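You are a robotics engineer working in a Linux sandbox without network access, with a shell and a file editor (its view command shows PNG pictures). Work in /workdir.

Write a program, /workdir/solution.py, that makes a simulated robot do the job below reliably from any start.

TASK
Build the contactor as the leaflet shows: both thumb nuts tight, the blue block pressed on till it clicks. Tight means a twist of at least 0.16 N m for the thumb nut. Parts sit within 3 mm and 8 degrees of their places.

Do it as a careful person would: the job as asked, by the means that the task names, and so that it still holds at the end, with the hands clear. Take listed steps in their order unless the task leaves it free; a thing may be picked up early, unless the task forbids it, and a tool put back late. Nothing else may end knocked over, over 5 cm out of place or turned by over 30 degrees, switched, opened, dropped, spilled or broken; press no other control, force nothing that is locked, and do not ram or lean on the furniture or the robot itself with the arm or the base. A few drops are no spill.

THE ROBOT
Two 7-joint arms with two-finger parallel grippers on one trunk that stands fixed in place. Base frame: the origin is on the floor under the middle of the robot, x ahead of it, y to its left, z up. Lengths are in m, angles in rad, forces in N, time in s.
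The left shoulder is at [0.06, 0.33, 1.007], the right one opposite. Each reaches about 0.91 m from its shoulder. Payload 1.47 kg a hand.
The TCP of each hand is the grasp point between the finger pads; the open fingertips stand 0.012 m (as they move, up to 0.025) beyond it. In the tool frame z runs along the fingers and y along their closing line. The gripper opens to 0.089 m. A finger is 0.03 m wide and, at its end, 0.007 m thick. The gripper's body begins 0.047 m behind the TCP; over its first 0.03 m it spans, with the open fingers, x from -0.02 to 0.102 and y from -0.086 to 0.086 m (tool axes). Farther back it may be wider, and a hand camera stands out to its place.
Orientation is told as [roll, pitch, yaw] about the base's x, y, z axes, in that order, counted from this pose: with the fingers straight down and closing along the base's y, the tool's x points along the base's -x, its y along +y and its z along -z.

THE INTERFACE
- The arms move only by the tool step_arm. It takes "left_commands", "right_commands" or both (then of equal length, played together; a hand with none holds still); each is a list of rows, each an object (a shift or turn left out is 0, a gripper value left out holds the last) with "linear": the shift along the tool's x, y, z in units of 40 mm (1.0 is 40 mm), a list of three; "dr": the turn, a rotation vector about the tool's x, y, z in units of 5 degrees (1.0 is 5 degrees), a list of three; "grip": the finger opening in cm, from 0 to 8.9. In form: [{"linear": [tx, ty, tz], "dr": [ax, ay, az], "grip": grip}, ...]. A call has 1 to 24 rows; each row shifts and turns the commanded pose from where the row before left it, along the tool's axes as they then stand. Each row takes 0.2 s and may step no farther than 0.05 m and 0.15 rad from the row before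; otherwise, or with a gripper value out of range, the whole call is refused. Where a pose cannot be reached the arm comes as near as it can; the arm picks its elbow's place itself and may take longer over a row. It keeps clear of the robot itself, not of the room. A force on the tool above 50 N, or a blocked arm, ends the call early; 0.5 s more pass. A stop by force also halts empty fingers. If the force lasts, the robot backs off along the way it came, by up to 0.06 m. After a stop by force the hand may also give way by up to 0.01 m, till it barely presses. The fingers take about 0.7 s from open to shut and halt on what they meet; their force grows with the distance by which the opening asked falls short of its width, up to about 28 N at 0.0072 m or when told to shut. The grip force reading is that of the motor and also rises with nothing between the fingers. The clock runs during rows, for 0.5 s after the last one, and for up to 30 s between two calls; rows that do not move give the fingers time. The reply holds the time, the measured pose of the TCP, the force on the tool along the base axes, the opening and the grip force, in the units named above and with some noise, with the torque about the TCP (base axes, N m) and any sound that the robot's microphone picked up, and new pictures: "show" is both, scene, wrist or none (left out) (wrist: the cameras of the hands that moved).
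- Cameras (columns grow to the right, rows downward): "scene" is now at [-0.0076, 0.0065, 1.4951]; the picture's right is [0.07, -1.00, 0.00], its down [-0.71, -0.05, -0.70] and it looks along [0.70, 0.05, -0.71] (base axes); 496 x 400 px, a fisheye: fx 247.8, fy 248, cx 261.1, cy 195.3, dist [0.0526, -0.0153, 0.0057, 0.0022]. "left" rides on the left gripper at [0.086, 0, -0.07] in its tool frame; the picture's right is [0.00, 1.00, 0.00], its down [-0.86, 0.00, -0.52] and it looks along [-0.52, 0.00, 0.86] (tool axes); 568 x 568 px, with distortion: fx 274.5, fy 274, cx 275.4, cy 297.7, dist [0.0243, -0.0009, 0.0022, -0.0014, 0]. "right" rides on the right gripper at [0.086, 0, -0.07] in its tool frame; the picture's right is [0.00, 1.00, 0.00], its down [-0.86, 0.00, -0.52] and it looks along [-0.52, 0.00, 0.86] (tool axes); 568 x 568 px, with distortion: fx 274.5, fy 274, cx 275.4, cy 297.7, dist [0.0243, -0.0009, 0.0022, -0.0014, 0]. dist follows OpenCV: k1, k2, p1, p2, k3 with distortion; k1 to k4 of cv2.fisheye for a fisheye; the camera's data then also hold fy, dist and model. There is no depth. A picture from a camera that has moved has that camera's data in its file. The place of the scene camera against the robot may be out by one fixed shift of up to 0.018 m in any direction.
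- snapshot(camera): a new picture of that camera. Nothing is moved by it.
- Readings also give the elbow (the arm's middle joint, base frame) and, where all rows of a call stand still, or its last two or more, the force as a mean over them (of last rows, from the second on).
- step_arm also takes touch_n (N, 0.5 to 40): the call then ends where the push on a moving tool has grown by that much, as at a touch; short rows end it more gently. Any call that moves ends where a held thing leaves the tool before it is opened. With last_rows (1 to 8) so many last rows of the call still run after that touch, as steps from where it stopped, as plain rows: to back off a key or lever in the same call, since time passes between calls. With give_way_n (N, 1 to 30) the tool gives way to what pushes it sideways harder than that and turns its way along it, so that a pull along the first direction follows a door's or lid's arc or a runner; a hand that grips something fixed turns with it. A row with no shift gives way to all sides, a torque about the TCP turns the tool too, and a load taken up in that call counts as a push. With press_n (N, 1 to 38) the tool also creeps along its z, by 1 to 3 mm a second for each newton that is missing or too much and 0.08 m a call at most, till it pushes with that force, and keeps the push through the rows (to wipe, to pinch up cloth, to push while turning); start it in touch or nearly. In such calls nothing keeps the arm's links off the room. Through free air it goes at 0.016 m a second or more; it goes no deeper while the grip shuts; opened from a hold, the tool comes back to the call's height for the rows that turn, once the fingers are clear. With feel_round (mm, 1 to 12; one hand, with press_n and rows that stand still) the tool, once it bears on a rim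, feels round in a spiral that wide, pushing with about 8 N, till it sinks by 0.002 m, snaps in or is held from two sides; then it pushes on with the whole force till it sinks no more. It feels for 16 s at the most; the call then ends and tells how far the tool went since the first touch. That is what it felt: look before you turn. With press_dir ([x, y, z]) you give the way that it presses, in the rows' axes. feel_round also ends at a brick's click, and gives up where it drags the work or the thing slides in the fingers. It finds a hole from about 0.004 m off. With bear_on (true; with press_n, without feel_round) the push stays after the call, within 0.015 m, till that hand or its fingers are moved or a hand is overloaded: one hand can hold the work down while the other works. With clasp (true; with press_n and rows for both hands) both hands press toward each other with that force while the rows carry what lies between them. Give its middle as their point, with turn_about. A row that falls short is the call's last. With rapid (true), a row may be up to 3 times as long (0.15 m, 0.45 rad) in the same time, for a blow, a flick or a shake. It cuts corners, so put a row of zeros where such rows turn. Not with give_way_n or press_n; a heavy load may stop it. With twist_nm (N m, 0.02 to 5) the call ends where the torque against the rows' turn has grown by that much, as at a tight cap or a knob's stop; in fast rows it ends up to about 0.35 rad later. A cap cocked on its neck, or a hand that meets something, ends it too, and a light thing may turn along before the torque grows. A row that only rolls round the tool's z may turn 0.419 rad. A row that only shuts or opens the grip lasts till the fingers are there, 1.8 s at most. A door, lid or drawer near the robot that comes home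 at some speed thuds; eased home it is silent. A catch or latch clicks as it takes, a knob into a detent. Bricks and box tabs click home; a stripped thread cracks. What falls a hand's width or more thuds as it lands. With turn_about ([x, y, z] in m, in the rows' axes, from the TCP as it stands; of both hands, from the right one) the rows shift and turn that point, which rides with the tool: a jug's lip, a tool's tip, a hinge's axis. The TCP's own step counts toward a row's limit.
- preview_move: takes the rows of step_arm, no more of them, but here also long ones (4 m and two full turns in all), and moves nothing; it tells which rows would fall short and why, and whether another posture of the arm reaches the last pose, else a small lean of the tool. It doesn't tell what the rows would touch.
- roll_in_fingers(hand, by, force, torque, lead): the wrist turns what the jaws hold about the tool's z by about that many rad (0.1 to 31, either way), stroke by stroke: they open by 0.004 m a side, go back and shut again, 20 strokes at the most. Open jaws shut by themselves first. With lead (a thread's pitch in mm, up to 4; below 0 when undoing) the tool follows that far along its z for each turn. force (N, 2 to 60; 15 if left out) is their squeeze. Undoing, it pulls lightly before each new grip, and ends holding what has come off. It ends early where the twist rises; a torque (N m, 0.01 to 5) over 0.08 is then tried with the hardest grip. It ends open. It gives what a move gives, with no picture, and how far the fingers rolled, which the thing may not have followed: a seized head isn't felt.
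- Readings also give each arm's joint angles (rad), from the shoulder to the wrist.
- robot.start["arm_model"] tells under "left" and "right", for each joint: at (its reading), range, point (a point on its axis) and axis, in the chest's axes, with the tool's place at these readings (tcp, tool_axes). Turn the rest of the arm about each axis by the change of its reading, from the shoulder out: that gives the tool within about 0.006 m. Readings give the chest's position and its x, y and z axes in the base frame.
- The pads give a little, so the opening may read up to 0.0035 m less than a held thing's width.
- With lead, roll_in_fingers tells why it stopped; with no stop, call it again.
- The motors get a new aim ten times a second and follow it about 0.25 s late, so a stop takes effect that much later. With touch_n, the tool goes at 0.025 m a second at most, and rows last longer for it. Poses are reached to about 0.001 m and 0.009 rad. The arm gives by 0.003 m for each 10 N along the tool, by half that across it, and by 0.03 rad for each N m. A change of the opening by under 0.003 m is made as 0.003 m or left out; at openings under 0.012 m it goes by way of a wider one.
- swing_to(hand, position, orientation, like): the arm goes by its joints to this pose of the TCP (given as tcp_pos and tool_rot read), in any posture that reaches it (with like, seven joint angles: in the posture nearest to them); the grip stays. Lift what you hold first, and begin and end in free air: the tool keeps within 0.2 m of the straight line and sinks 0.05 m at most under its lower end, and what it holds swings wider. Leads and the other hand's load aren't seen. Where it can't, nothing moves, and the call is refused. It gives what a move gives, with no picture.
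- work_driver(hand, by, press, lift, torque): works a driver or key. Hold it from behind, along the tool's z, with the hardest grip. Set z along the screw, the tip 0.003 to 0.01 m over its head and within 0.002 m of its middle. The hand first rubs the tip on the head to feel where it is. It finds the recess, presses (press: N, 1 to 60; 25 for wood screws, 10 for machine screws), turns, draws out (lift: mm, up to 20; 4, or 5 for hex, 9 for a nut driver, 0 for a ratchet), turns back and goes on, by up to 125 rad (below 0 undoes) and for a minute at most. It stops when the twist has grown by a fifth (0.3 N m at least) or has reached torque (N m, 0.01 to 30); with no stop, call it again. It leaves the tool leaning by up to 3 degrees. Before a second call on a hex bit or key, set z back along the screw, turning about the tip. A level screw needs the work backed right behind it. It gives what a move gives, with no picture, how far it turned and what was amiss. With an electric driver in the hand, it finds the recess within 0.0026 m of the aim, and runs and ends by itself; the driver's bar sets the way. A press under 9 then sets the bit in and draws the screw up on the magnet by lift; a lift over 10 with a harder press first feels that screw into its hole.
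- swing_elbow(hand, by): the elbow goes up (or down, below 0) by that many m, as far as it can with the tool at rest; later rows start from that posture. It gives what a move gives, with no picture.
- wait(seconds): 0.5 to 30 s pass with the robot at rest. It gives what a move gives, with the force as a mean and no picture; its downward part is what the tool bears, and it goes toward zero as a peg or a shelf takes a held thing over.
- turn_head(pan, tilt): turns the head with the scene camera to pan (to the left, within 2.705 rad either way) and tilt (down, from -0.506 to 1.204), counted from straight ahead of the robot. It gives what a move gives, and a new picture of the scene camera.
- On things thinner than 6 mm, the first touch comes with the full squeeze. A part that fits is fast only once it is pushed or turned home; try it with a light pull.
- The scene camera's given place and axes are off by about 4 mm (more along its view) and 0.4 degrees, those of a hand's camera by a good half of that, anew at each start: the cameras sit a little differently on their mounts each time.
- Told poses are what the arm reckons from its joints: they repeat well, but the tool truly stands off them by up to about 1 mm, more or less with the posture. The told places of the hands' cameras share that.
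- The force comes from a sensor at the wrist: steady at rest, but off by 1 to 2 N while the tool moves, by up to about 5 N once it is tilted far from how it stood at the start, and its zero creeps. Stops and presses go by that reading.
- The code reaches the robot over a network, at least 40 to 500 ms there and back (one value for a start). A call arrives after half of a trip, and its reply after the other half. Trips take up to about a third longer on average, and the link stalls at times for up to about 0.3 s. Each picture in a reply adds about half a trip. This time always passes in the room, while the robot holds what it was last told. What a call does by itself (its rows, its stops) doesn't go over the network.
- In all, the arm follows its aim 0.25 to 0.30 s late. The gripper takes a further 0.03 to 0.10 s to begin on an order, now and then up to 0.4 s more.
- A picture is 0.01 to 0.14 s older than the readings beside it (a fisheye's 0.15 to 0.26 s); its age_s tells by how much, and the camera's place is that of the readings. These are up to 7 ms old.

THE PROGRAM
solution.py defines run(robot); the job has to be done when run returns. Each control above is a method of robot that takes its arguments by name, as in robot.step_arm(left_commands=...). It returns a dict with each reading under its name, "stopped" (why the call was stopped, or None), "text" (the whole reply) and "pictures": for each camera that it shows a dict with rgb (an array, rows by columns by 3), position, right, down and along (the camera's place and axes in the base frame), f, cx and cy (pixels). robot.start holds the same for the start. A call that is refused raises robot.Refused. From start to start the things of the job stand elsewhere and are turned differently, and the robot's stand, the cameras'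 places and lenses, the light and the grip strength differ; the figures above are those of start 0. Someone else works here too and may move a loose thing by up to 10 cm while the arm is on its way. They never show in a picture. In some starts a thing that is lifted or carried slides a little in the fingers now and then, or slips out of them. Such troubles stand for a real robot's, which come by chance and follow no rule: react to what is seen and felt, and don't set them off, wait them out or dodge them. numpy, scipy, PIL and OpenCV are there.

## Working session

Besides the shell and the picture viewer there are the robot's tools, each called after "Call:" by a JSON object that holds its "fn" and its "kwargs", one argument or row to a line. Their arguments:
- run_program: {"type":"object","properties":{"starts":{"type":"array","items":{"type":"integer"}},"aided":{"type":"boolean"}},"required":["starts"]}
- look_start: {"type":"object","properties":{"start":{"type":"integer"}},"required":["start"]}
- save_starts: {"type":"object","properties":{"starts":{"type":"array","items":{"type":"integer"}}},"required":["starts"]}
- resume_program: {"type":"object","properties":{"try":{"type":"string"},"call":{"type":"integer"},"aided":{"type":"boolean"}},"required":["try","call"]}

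Start 0 reads:
time_s: 0.0
left_tcp_pos: [0.3854, 0.0683, 1.0837]
left_tool_rot: [0.0, 0.0, 0.002]
left_wrist_force: [0.0, 0.0, 0.0]
left_moment: [0.0, 0.0, 0.0]
left_finger_gap: 0.0888
left_grasp_force: 0.1
left_joint angles: [0.585, -0.206, 0.082, 1.925, 0.017, 1.422, -2.478]
left_elbow: [0.0501, 0.3308, 1.3051]
right_tcp_pos: [0.4076, -0.2183, 1.0865]
right_tool_rot: [0.0, 0.002, -0.002]
right_wrist_force: [0.0, 0.0, 0.0]
right_moment: [0.0, 0.0, 0.0]
right_finger_gap: 0.0888
right_grasp_force: 0.0
right_joint angles: [1.374, -0.6, -0.77, 2.054, -0.403, 1.55, -2.429]
right_elbow: [0.0702, -0.4689, 1.27]
chest position: [0.0001, -0.0, 1.0069]
chest axes: [[1.0, 0.0004, 0.0], [-0.0004, 1.0, 0.0], [0.0, 0.0, 1.0]]
head pan, tilt: [0.068, 0.789]
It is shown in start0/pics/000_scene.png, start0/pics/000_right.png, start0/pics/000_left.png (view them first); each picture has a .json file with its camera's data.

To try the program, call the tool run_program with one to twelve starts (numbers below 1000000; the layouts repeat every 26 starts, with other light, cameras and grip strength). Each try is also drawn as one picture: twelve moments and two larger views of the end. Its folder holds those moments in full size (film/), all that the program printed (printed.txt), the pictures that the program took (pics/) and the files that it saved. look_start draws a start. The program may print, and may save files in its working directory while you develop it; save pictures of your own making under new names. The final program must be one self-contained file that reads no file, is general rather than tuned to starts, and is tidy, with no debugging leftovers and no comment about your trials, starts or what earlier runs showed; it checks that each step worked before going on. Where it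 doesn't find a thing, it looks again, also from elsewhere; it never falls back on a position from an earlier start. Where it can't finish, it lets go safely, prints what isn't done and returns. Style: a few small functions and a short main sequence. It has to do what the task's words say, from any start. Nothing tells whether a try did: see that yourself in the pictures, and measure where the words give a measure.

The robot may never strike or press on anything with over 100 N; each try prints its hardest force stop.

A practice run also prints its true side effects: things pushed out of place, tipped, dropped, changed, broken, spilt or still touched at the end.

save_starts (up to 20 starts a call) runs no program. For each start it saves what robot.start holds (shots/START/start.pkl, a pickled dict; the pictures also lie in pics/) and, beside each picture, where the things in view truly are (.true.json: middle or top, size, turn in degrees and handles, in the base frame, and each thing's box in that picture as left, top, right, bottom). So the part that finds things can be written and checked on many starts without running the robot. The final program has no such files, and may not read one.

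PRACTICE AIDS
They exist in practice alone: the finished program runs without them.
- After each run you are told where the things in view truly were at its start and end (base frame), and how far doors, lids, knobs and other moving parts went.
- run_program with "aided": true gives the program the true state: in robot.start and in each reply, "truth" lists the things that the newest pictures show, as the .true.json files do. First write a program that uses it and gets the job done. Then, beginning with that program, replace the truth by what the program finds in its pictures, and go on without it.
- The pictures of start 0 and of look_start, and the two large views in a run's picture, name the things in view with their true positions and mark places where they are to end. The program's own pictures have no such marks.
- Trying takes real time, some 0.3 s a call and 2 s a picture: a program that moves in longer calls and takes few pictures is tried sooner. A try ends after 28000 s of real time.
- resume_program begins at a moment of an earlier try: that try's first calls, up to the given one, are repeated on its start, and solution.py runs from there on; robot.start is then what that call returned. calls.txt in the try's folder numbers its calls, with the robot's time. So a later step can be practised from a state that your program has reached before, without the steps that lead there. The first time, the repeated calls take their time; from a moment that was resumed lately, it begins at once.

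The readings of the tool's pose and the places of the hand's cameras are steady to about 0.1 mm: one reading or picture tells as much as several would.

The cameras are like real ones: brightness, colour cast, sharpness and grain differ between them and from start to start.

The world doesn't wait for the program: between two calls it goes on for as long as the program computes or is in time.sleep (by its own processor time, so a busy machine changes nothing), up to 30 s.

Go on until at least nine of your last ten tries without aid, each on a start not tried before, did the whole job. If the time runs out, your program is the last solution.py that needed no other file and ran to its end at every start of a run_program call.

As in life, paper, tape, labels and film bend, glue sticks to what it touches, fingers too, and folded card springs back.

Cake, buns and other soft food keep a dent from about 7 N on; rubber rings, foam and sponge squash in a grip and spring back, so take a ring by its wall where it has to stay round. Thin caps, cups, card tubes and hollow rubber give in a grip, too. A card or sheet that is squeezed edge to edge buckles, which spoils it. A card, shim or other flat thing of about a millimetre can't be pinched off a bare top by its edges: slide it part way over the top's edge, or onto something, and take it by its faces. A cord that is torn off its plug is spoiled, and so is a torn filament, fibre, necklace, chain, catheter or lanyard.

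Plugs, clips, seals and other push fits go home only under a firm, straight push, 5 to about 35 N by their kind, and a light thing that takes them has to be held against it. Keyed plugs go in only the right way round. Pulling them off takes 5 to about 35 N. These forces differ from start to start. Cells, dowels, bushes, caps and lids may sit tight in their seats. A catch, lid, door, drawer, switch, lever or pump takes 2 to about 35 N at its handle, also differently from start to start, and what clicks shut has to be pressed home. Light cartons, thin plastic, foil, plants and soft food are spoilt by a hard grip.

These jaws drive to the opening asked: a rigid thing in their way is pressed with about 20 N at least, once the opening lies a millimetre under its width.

```bash
cd /workdir; ls -laR . | head -50; for f in start0/pics/*.json; do echo $f; cat $f; echo; done; nproc; free -g; python3 -c "import cv2, numpy, scipy; print(cv2.__version__, numpy.__version__, scipy.__version__)"
```

```text
.:
total 16
drwxr-xr-x  4 agent agent 4096 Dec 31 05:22 .
drwxr-xr-x 22 root  root  4096 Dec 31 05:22 ..
drwxr-xr-x  2 agent agent 4096 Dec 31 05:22 pics
drwxr-xr-x  3 agent agent 4096 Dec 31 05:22 start0

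./pics:
total 8
drwxr-xr-x 2 agent agent 4096 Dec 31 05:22 .
drwxr-xr-x 4 agent agent 4096 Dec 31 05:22 ..

./start0:
total 12
drwxr-xr-x 3 agent agent 4096 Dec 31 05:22 .
drwxr-xr-x 4 agent agent 4096 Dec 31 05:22 ..
drwxr-xr-x 2 agent agent 4096 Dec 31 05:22 pics

./start0/pics:
total 1208
drwxr-xr-x 2 agent agent   4096 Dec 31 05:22 .
drwxr-xr-x 3 agent agent   4096 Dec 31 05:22 ..
-rw-r--r-- 1 agent agent    273 Jan  1  1970 000_left.json
-rw-r--r-- 1 agent agent 460859 Jan  1  1970 000_left.png
-rw-r--r-- 1 agent agent    276 Jan  1  1970 000_right.json
-rw-r--r-- 1 agent agent 424826 Jan  1  1970 000_right.png
-rw-r--r-- 1 agent agent    275 Jan  1  1970 000_scene.json
-rw-r--r-- 1 agent agent 326682 Jan  1  1970 000_scene.png
start0/pics/000_left.json
{"position": [0.2996, 0.0683, 1.1545], "right": [-0.001, 1.0, 0.0011], "down": [0.8556, 0.0003, 0.5177], "along": [0.5177, 0.0014, -0.8556], "f": 274.5, "cx": 275.4, "cy": 297.7, "fy": 274.0, "dist": [0.0243, -0.0009, 0.0022, -0.0014, 0], "model": "radial", "age_s": 0.116}
start0/pics/000_right.json
{"position": [0.3211, -0.2177, 1.1576], "right": [0.0024, 1.0, 0.0009], "down": [0.8562, -0.0025, 0.5167], "along": [0.5167, -0.0005, -0.8562], "f": 274.5, "cx": 275.4, "cy": 297.7, "fy": 274.0, "dist": [0.0243, -0.0009, 0.0022, -0.0014, 0], "model": "radial", "age_s": 0.115}
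start0/pics/000_scene.json
{"position": [-0.0076, 0.0065, 1.4951], "right": [0.0692, -0.9976, 0.0], "down": [-0.7082, -0.0492, -0.7043], "along": [0.7026, 0.0488, -0.7099], "f": 247.8, "cx": 261.1, "cy": 195.3, "fy": 248.0, "dist": [0.0526, -0.0153, 0.0057, 0.0022], "model": "fisheye", "age_s": 0.246}
2
               total        used        free      shared  buff/cache   available
Mem:               3           0           3           0           0           3
Swap:              0           0           0
4.12.0 2.3.5 1.16.1
```

View /workdir/start0/pics/000_scene.png

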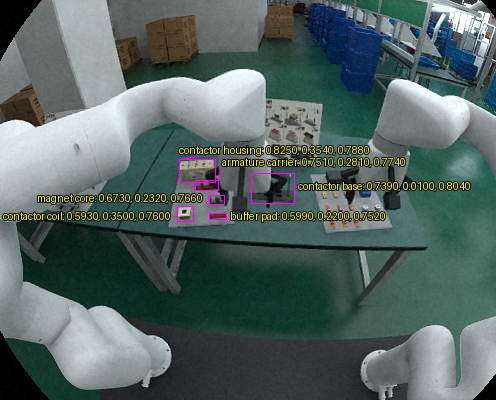

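View /workdir/start0/pics/000_right.png

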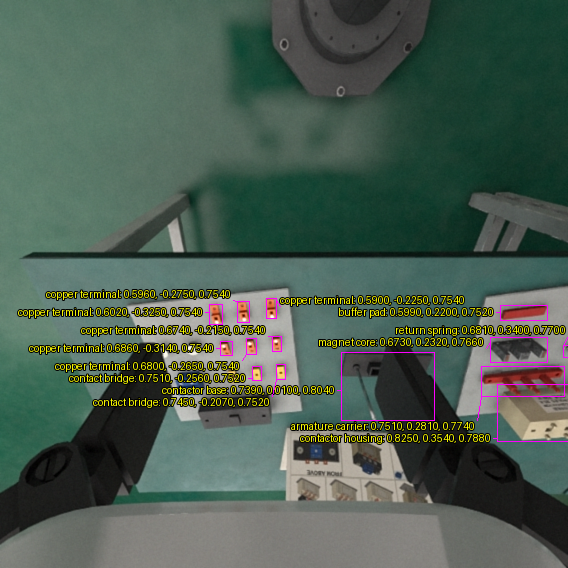

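View /workdir/start0/pics/000_left.png

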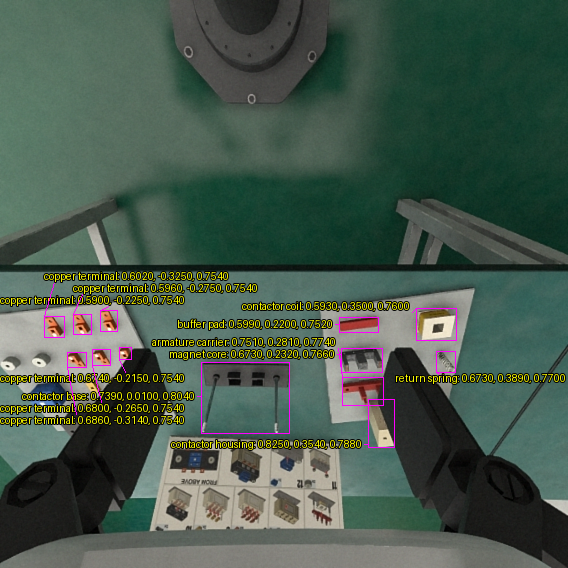

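Call:
{"fn": "save_starts", "kwargs": {
  "starts": [0,1,2,3,4,5,6,7,8,9,10,11,12,13,14,15,16,17,18,19]
}}

```text
shots/0: start.pkl, pics/000_scene.true.json, pics/000_right.true.json, pics/000_left.true.json
shots/1: start.pkl, pics/000_scene.true.json, pics/000_right.true.json, pics/000_left.true.json
shots/2: start.pkl, pics/000_scene.true.json, pics/000_right.true.json, pics/000_left.true.json
shots/3: start.pkl, pics/000_scene.true.json, pics/000_right.true.json, pics/000_left.true.json
shots/4: start.pkl, pics/000_scene.true.json, pics/000_right.true.json, pics/000_left.true.json
shots/5: start.pkl, pics/000_scene.true.json, pics/000_right.true.json, pics/000_left.true.json
shots/6: start.pkl, pics/000_scene.true.json, pics/000_right.true.json, pics/000_left.true.json
shots/7: start.pkl, pics/000_scene.true.json, pics/000_right.true.json, pics/000_left.true.json
shots/8: start.pkl, pics/000_scene.true.json, pics/000_right.true.json, pics/000_left.true.json
shots/9: start.pkl, pics/000_scene.true.json, pics/000_right.true.json, pics/000_left.true.json
shots/10: start.pkl, pics/000_scene.true.json, pics/000_right.true.json, pics/000_left.true.json
shots/11: start.pkl, pics/000_scene.true.json, pics/000_right.true.json, pics/000_left.true.json
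shots/12: start.pkl, pics/000_scene.true.json, pics/000_right.true.json, pics/000_left.true.json
shots/13: start.pkl, pics/000_scene.true.json, pics/000_right.true.json, pics/000_left.true.json
shots/14: start.pkl, pics/000_scene.true.json, pics/000_right.true.json, pics/000_left.true.json
shots/15: start.pkl, pics/000_scene.true.json, pics/000_right.true.json, pics/000_left.true.json
shots/16: start.pkl, pics/000_scene.true.json, pics/000_right.true.json, pics/000_left.true.json
shots/17: start.pkl, pics/000_scene.true.json, pics/000_right.true.json, pics/000_left.true.json
shots/18: start.pkl, pics/000_scene.true.json, pics/000_right.true.json, pics/000_left.true.json
shots/19: start.pkl, pics/000_scene.true.json, pics/000_right.true.json, pics/000_left.true.json
```

Call:
{"fn": "look_start", "kwargs": {
  "start": 1
}}

```text
time_s: 0.0
left_tcp_pos: [0.378, 0.1022, 1.0795]
left_tool_rot: [0.002, 0.002, 0.0]
left_wrist_force: [0.0, 0.0, 0.0]
left_moment: [0.0, 0.0, 0.0]
left_finger_gap: 0.0889
left_grasp_force: 0.1
left_joint angles: [0.759, -0.297, -0.117, 2.019, -0.035, 1.419, -2.489]
left_elbow: [0.0381, 0.3591, 1.302]
right_tcp_pos: [0.3081, -0.6444, 1.0262]
right_tool_rot: [0.002, 0.0, 0.002]
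right_wrist_force: [0.0, 0.0, 0.0]
right_moment: [0.0, 0.0, 0.0]
right_finger_gap: 0.0889
right_grasp_force: 0.1
right_joint angles: [-0.293, -0.311, -0.536, 2.14, -0.162, 1.276, 2.381]
right_elbow: [0.0079, -0.3421, 1.3]
chest position: [-0.0001, -0.0001, 1.0069]
chest axes: [[1.0, 0.0004, 0.0], [-0.0004, 1.0, 0.0], [0.0, 0.0, 1.0]]
head pan, tilt: [0.162, 0.984]
pictures: runs/002_start1/pics/000_scene.png, runs/002_start1/pics/000_right.png, runs/002_start1/pics/000_left.png
```

```bash
cd /workdir; cat shots/0/pics/000_scene.true.json; echo; cat shots/0/pics/000_left.true.json; echo; python3 -c "
import pickle
d=pickle.load(open('shots/0/start.pkl','rb'))
for k,v in d.items():
    if k=='pictures':
        for c,p in v.items(): print(c,{a:(b if a!='rgb' else b.shape) for a,b in p.items()})
    else: print(k,':',v)
"
```

```text
{"time_s": 0.0, "things": [{"name": "contactor base", "centre": [0.739, 0.01, 0.804], "size": [0.176, 0.066, 0.128], "yaw": -92.0, "tilt": 0, "foot_top_z": [0.74, 0.868], "box": [251, 173, 294, 203]}, {"name": "buffer pad", "centre": [0.599, 0.22, 0.752], "size": [0.067, 0.018, 0.008], "yaw": -81.0, "tilt": 0, "foot_top_z": [0.748, 0.756], "box": [209, 213, 226, 219]}, {"name": "magnet core", "centre": [0.673, 0.232, 0.766], "size": [0.068, 0.018, 0.036], "yaw": -81.0, "tilt": 0, "foot_top_z": [0.748, 0.784], "box": [209, 195, 224, 204]}, {"name": "contactor coil", "centre": [0.593, 0.35, 0.76], "size": [0.049, 0.046, 0.024], "yaw": -81.0, "tilt": 0, "foot_top_z": [0.748, 0.772], "box": [177, 206, 193, 221]}, {"name": "return spring", "centre": [0.673, 0.389, 0.77], "size": [0.013, 0.013, 0.044], "yaw": -81.0, "tilt": 0, "foot_top_z": [0.748, 0.792]}, {"name": "return spring", "centre": [0.681, 0.34, 0.77], "size": [0.013, 0.013, 0.044], "yaw":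 -81.0, "tilt": 0, "foot_top_z": [0.748, 0.792]}, {"name": "armature carrier", "centre": [0.751, 0.281, 0.774], "size": [0.141, 0.018, 0.052], "yaw": -81.0, "tilt": 0, "foot_top_z": [0.748, 0.8], "box": [195, 180, 218, 190]}, {"name": "contactor housing", "centre": [0.825, 0.354, 0.788], "size": [0.15, 0.058, 0.08], "yaw": -81.0, "tilt": 0, "foot_top_z": [0.748, 0.828], "box": [179, 159, 215, 182]}, {"name": "copper terminal", "centre": [0.59, -0.225, 0.754], "size": [0.014, 0.036, 0.011], "yaw": 97.0, "tilt": 0, "foot_top_z": [0.748, 0.759]}, {"name": "copper terminal", "centre": [0.674, -0.215, 0.754], "size": [0.014, 0.036, 0.011], "yaw": -83.0, "tilt": 0, "foot_top_z": [0.748, 0.759]}, {"name": "contact bridge", "centre": [0.745, -0.207, 0.752], "size": [0.014, 0.032, 0.009], "yaw": -83.0, "tilt": 0, "foot_top_z": [0.748, 0.757]}, {"name": "copper terminal", "centre": [0.596, -0.275, 0.754], "size": [0.014, 0.036, 0.011], "yaw": 97.0, "tilt": 0, "foot_top_z": [0.748, 0.759]}, {"name": "copper terminal", "centre": [0.68, -0.265, 0.754], "size": [0.014, 0.036, 0.011], "yaw": -83.0, "tilt": 0, "foot_top_z": [0.748, 0.759]}, {"name": "contact bridge", "centre": [0.751, -0.256, 0.752], "size": [0.014, 0.032, 0.009], "yaw": -83.0, "tilt": 0, "foot_top_z": [0.748, 0.757]}, {"name": "copper terminal", "centre": [0.602, -0.325, 0.754], "size": [0.014, 0.036, 0.011], "yaw": 97.0, "tilt": 0, "foot_top_z": [0.748, 0.759]}, {"name": "copper terminal", "centre": [0.686, -0.314, 0.754], "size": [0.014, 0.036, 0.011], "yaw": -83.0, "tilt": 0, "foot_top_z": [0.748, 0.759]}]}
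{"time_s": 0.0, "things": [{"name": "contactor base", "centre": [0.739, 0.01, 0.804], "size": [0.176, 0.066, 0.128], "yaw": -92.0, "tilt": 0, "foot_top_z": [0.74, 0.868], "box": [201, 362, 289, 433]}, {"name": "buffer pad", "centre": [0.599, 0.22, 0.752], "size": [0.067, 0.018, 0.008], "yaw": -81.0, "tilt": 0, "foot_top_z": [0.748, 0.756], "box": [339, 317, 378, 332]}, {"name": "magnet core", "centre": [0.673, 0.232, 0.766], "size": [0.068, 0.018, 0.036], "yaw": -81.0, "tilt": 0, "foot_top_z": [0.748, 0.784], "box": [341, 348, 382, 372]}, {"name": "contactor coil", "centre": [0.593, 0.35, 0.76], "size": [0.049, 0.046, 0.024], "yaw": -81.0, "tilt": 0, "foot_top_z": [0.748, 0.772], "box": [416, 308, 456, 340]}, {"name": "return spring", "centre": [0.673, 0.389, 0.77], "size": [0.013, 0.013, 0.044], "yaw": -81.0, "tilt": 0, "foot_top_z": [0.748, 0.792], "box": [436, 351, 455, 372]}, {"name": "return spring", "centre": [0.681, 0.34, 0.77], "size": [0.013, 0.013, 0.044], "yaw": -81.0, "tilt": 0, "foot_top_z": [0.748, 0.792]}, {"name": "armature carrier", "centre": [0.751, 0.281, 0.774], "size": [0.141, 0.018, 0.052], "yaw": -81.0, "tilt": 0, "foot_top_z": [0.748, 0.8], "box": [342, 377, 383, 405]}, {"name": "contactor housing", "centre": [0.825, 0.354, 0.788], "size": [0.15, 0.058, 0.08], "yaw": -81.0, "tilt": 0, "foot_top_z": [0.748, 0.828], "box": [368, 399, 394, 447]}, {"name": "copper terminal", "centre": [0.59, -0.225, 0.754], "size": [0.014, 0.036, 0.011], "yaw": 97.0, "tilt": 0, "foot_top_z": [0.748, 0.759], "box": [100, 310, 117, 331]}, {"name": "copper terminal", "centre": [0.674, -0.215, 0.754], "size": [0.014, 0.036, 0.011], "yaw": -83.0, "tilt": 0, "foot_top_z": [0.748, 0.759], "box": [119, 347, 131, 359]}, {"name": "contact bridge", "centre": [0.745, -0.207, 0.752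], "size": [0.014, 0.032, 0.009], "yaw": -83.0, "tilt": 0, "foot_top_z": [0.748, 0.757]}, {"name": "copper terminal", "centre": [0.596, -0.275, 0.754], "size": [0.014, 0.036, 0.011], "yaw": 97.0, "tilt": 0, "foot_top_z": [0.748, 0.759], "box": [73, 314, 91, 334]}, {"name": "copper terminal", "centre": [0.68, -0.265, 0.754], "size": [0.014, 0.036, 0.011], "yaw": -83.0, "tilt": 0, "foot_top_z": [0.748, 0.759], "box": [92, 349, 110, 365]}, {"name": "contact bridge", "centre": [0.751, -0.256, 0.752], "size": [0.014, 0.032, 0.009], "yaw": -83.0, "tilt": 0, "foot_top_z": [0.748, 0.757]}, {"name": "copper terminal", "centre": [0.602, -0.325, 0.754], "size": [0.014, 0.036, 0.011], "yaw": 97.0, "tilt": 0, "foot_top_z": [0.748, 0.759], "box": [44, 316, 64, 337]}, {"name": "copper terminal", "centre": [0.686, -0.314, 0.754], "size": [0.014, 0.036, 0.011], "yaw": -83.0, "tilt": 0, "foot_top_z": [0.748, 0.759], "box": [67, 352, 86, 367]}]}
stopped : None
text : time_s: 0.0
left_tcp_pos: [0.3854, 0.0683, 1.0837]
left_tool_rot: [0.0, 0.0, 0.002]
left_wrist_force: [0.0, 0.0, 0.0]
left_moment: [0.0, 0.0, 0.0]
left_finger_gap: 0.0888
left_grasp_force: 0.1
left_joint angles: [0.585, -0.206, 0.082, 1.925, 0.017, 1.422, -2.478]
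left_elbow: [0.0501, 0.3308, 1.3051]
right_tcp_pos: [0.4076, -0.2183, 1.0865]
right_tool_rot: [0.0, 0.002, -0.002]
right_wrist_force: [0.0, 0.0, 0.0]
right_moment: [0.0, 0.0, 0.0]
right_finger_gap: 0.0888
right_grasp_force: 0.0
right_joint angles: [1.374, -0.6, -0.77, 2.054, -0.403, 1.55, -2.429]
right_elbow: [0.0702, -0.4689, 1.27]
chest position: [0.0001, -0.0, 1.0069]
chest axes: [[1.0, 0.0004, 0.0], [-0.0004, 1.0, 0.0], [0.0, 0.0, 1.0]]
head pan, tilt: [0.068, 0.789]
time_s : 0.0
left_tcp_pos : [0.3854, 0.0683, 1.0837]
left_tool_rot : [0.0, 0.0, 0.002]
left_wrist_force : [0.0, 0.0, 0.0]
left_moment : [0.0, 0.0, 0.0]
left_finger_gap : 0.0888
left_grasp_force : 0.1
left_joint angles : [0.585, -0.206, 0.082, 1.925, 0.017, 1.422, -2.478]
left_elbow : [0.0501, 0.3308, 1.3051]
right_tcp_pos : [0.4076, -0.2183, 1.0865]
right_tool_rot : [0.0, 0.002, -0.002]
right_wrist_force : [0.0, 0.0, 0.0]
right_moment : [0.0, 0.0, 0.0]
right_finger_gap : 0.0888
right_grasp_force : 0.0
right_joint angles : [1.374, -0.6, -0.77, 2.054, -0.403, 1.55, -2.429]
right_elbow : [0.0702, -0.4689, 1.27]
chest position : [0.0001, -0.0, 1.0069]
chest axes : [[1.0, 0.0004, 0.0], [-0.0004, 1.0, 0.0], [0.0, 0.0, 1.0]]
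head pan, tilt : [0.068, 0.789]
scene {'position': array([-0.0076,  0.0065,  1.4951]), 'right': array([ 0.0692, -0.9976,  0.    ]), 'down': array([-0.7082, -0.0492, -0.7043]), 'along': array([ 0.7026,  0.0488, -0.7099]), 'f': 247.8, 'cx': 261.1, 'cy': 195.3, 'fy': 248.0, 'dist': array([ 0.0526, -0.0153,  0.0057,  0.0022]), 'model': 'fisheye', 'age_s': 0.246, 'rgb': (400, 496, 3)}
right {'position': array([ 0.3211, -0.2177,  1.1576]), 'right': array([2.4e-03, 1.0e+00, 9.0e-04]), 'down': array([ 0.8562, -0.0025,  0.5167]), 'along': array([ 5.167e-01, -5.000e-04, -8.562e-01]), 'f': 274.5, 'cx': 275.4, 'cy': 297.7, 'fy': 274.0, 'dist': array([ 0.0243, -0.0009,  0.0022, -0.0014,  0.    ]), 'model': 'radial', 'age_s': 0.115, 'rgb': (568, 568, 3)}
left {'position': array([0.2996, 0.0683, 1.1545]), 'right': array([-0.001 ,  1.    ,  0.0011]), 'down': array([8.556e-01, 3.000e-04, 5.177e-01]), 'along': array([ 0.5177,  0.0014, -0.8556]), 'f': 274.5, 'cx': 275.4, 'cy': 297.7, 'fy': 274.0, 'dist': array([ 0.0243, -0.0009,  0.0022, -0.0014,  0.    ]), 'model': 'radial', 'age_s': 0.116, 'rgb': (568, 568, 3)}
arm_model : {'left': {'at': [0.58416, -0.20595, 0.08203, 1.92457, 0.0171, 1.42297, -2.47889], 'range': [[-3.05433, 3.05433], [-2.02458, 2.05949], [-3.05433, 3.05433], [-0.05236, 3.15905], [-3.05433, 3.05433], [-1.65806, 3.10669], [-3.05433, 3.05433]], 'point': [[0.06, 0.33, 0.0], [0.06, 0.33, 0.0], [0.01, 0.3631, 0.2868], [0.0503, 0.3312, 0.2975], [0.3258, 0.1149, 0.3235], [0.3258, 0.1149, 0.3235], [0.3856, 0.0682, 0.2265]], 'axis': [[0.0, 0.0, -1.0], [0.5515, 0.8342, 0.0], [0.1706, -0.1128, -0.9789], [0.6166, 0.7871, 0.0168], [-0.7801, 0.608, 0.1478], [0.6147, 0.7888, -0.0001], [0.0005, -0.0003, 1.0]], 'slides': [False, False, False, False, False, False, False], 'tcp': [0.3856, 0.0683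, 0.0767], 'tool_axes': [[-1.0, -0.0007, 0.0005], [-0.0007, 1.0, 0.0003], [-0.0005, 0.0003, -1.0]]}, 'right': {'at': [1.37375, -0.60109, -0.76882, 2.05338, -0.40317, 1.5495, -2.42897], 'range': [[-3.05433, 3.05433], [-2.02458, 2.05949], [-3.05433, 3.05433], [-0.05236, 3.15905], [-3.05433, 3.05433], [-1.65806, 3.10669], [-3.05433, 3.05433]], 'point': [[0.06, -0.33, 0.0], [0.06, -0.33, 0.0], [0.0276, -0.4925, 0.2416], [0.0695, -0.4691, 0.263], [0.3502, -0.268, 0.3264], [0.3502, -0.268, 0.3264], [0.4077, -0.2185, 0.2293]], 'axis': [[0.0, 0.0, 1.0], [-0.9807, 0.1957, 0.0], [-0.1107, -0.5547, 0.8247], [-0.5926, 0.703, 0.3933], [0.7581, 0.6517, -0.0227], [-0.6519, 0.7583, 0.0011], [-0.0017, 0.0, -1.0]], 'slides': [False, False, False, False, False, False, False], 'tcp': [0.4074, -0.2185, 0.0795], 'tool_axes': [[-1.0, 0.0025, 0.0017], [0.0025, 1.0, 0.0], [-0.0017, 0.0, -1.0]]}}
```

View /workdir/runs/002_start1/pics/000_scene.png

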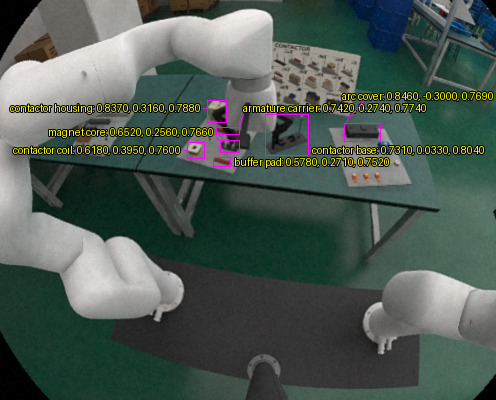

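Call:
{"fn": "save_starts", "kwargs": {
  "starts": [20,21,22,23,24,25]
}}

```text
shots/20: start.pkl, pics/000_scene.true.json, pics/000_right.true.json, pics/000_left.true.json
shots/21: start.pkl, pics/000_scene.true.json, pics/000_right.true.json, pics/000_left.true.json
shots/22: start.pkl, pics/000_scene.true.json, pics/000_right.true.json, pics/000_left.true.json
shots/23: start.pkl, pics/000_scene.true.json, pics/000_right.true.json, pics/000_left.true.json
shots/24: start.pkl, pics/000_scene.true.json, pics/000_right.true.json, pics/000_left.true.json
shots/25: start.pkl, pics/000_scene.true.json, pics/000_right.true.json, pics/000_left.true.json
```

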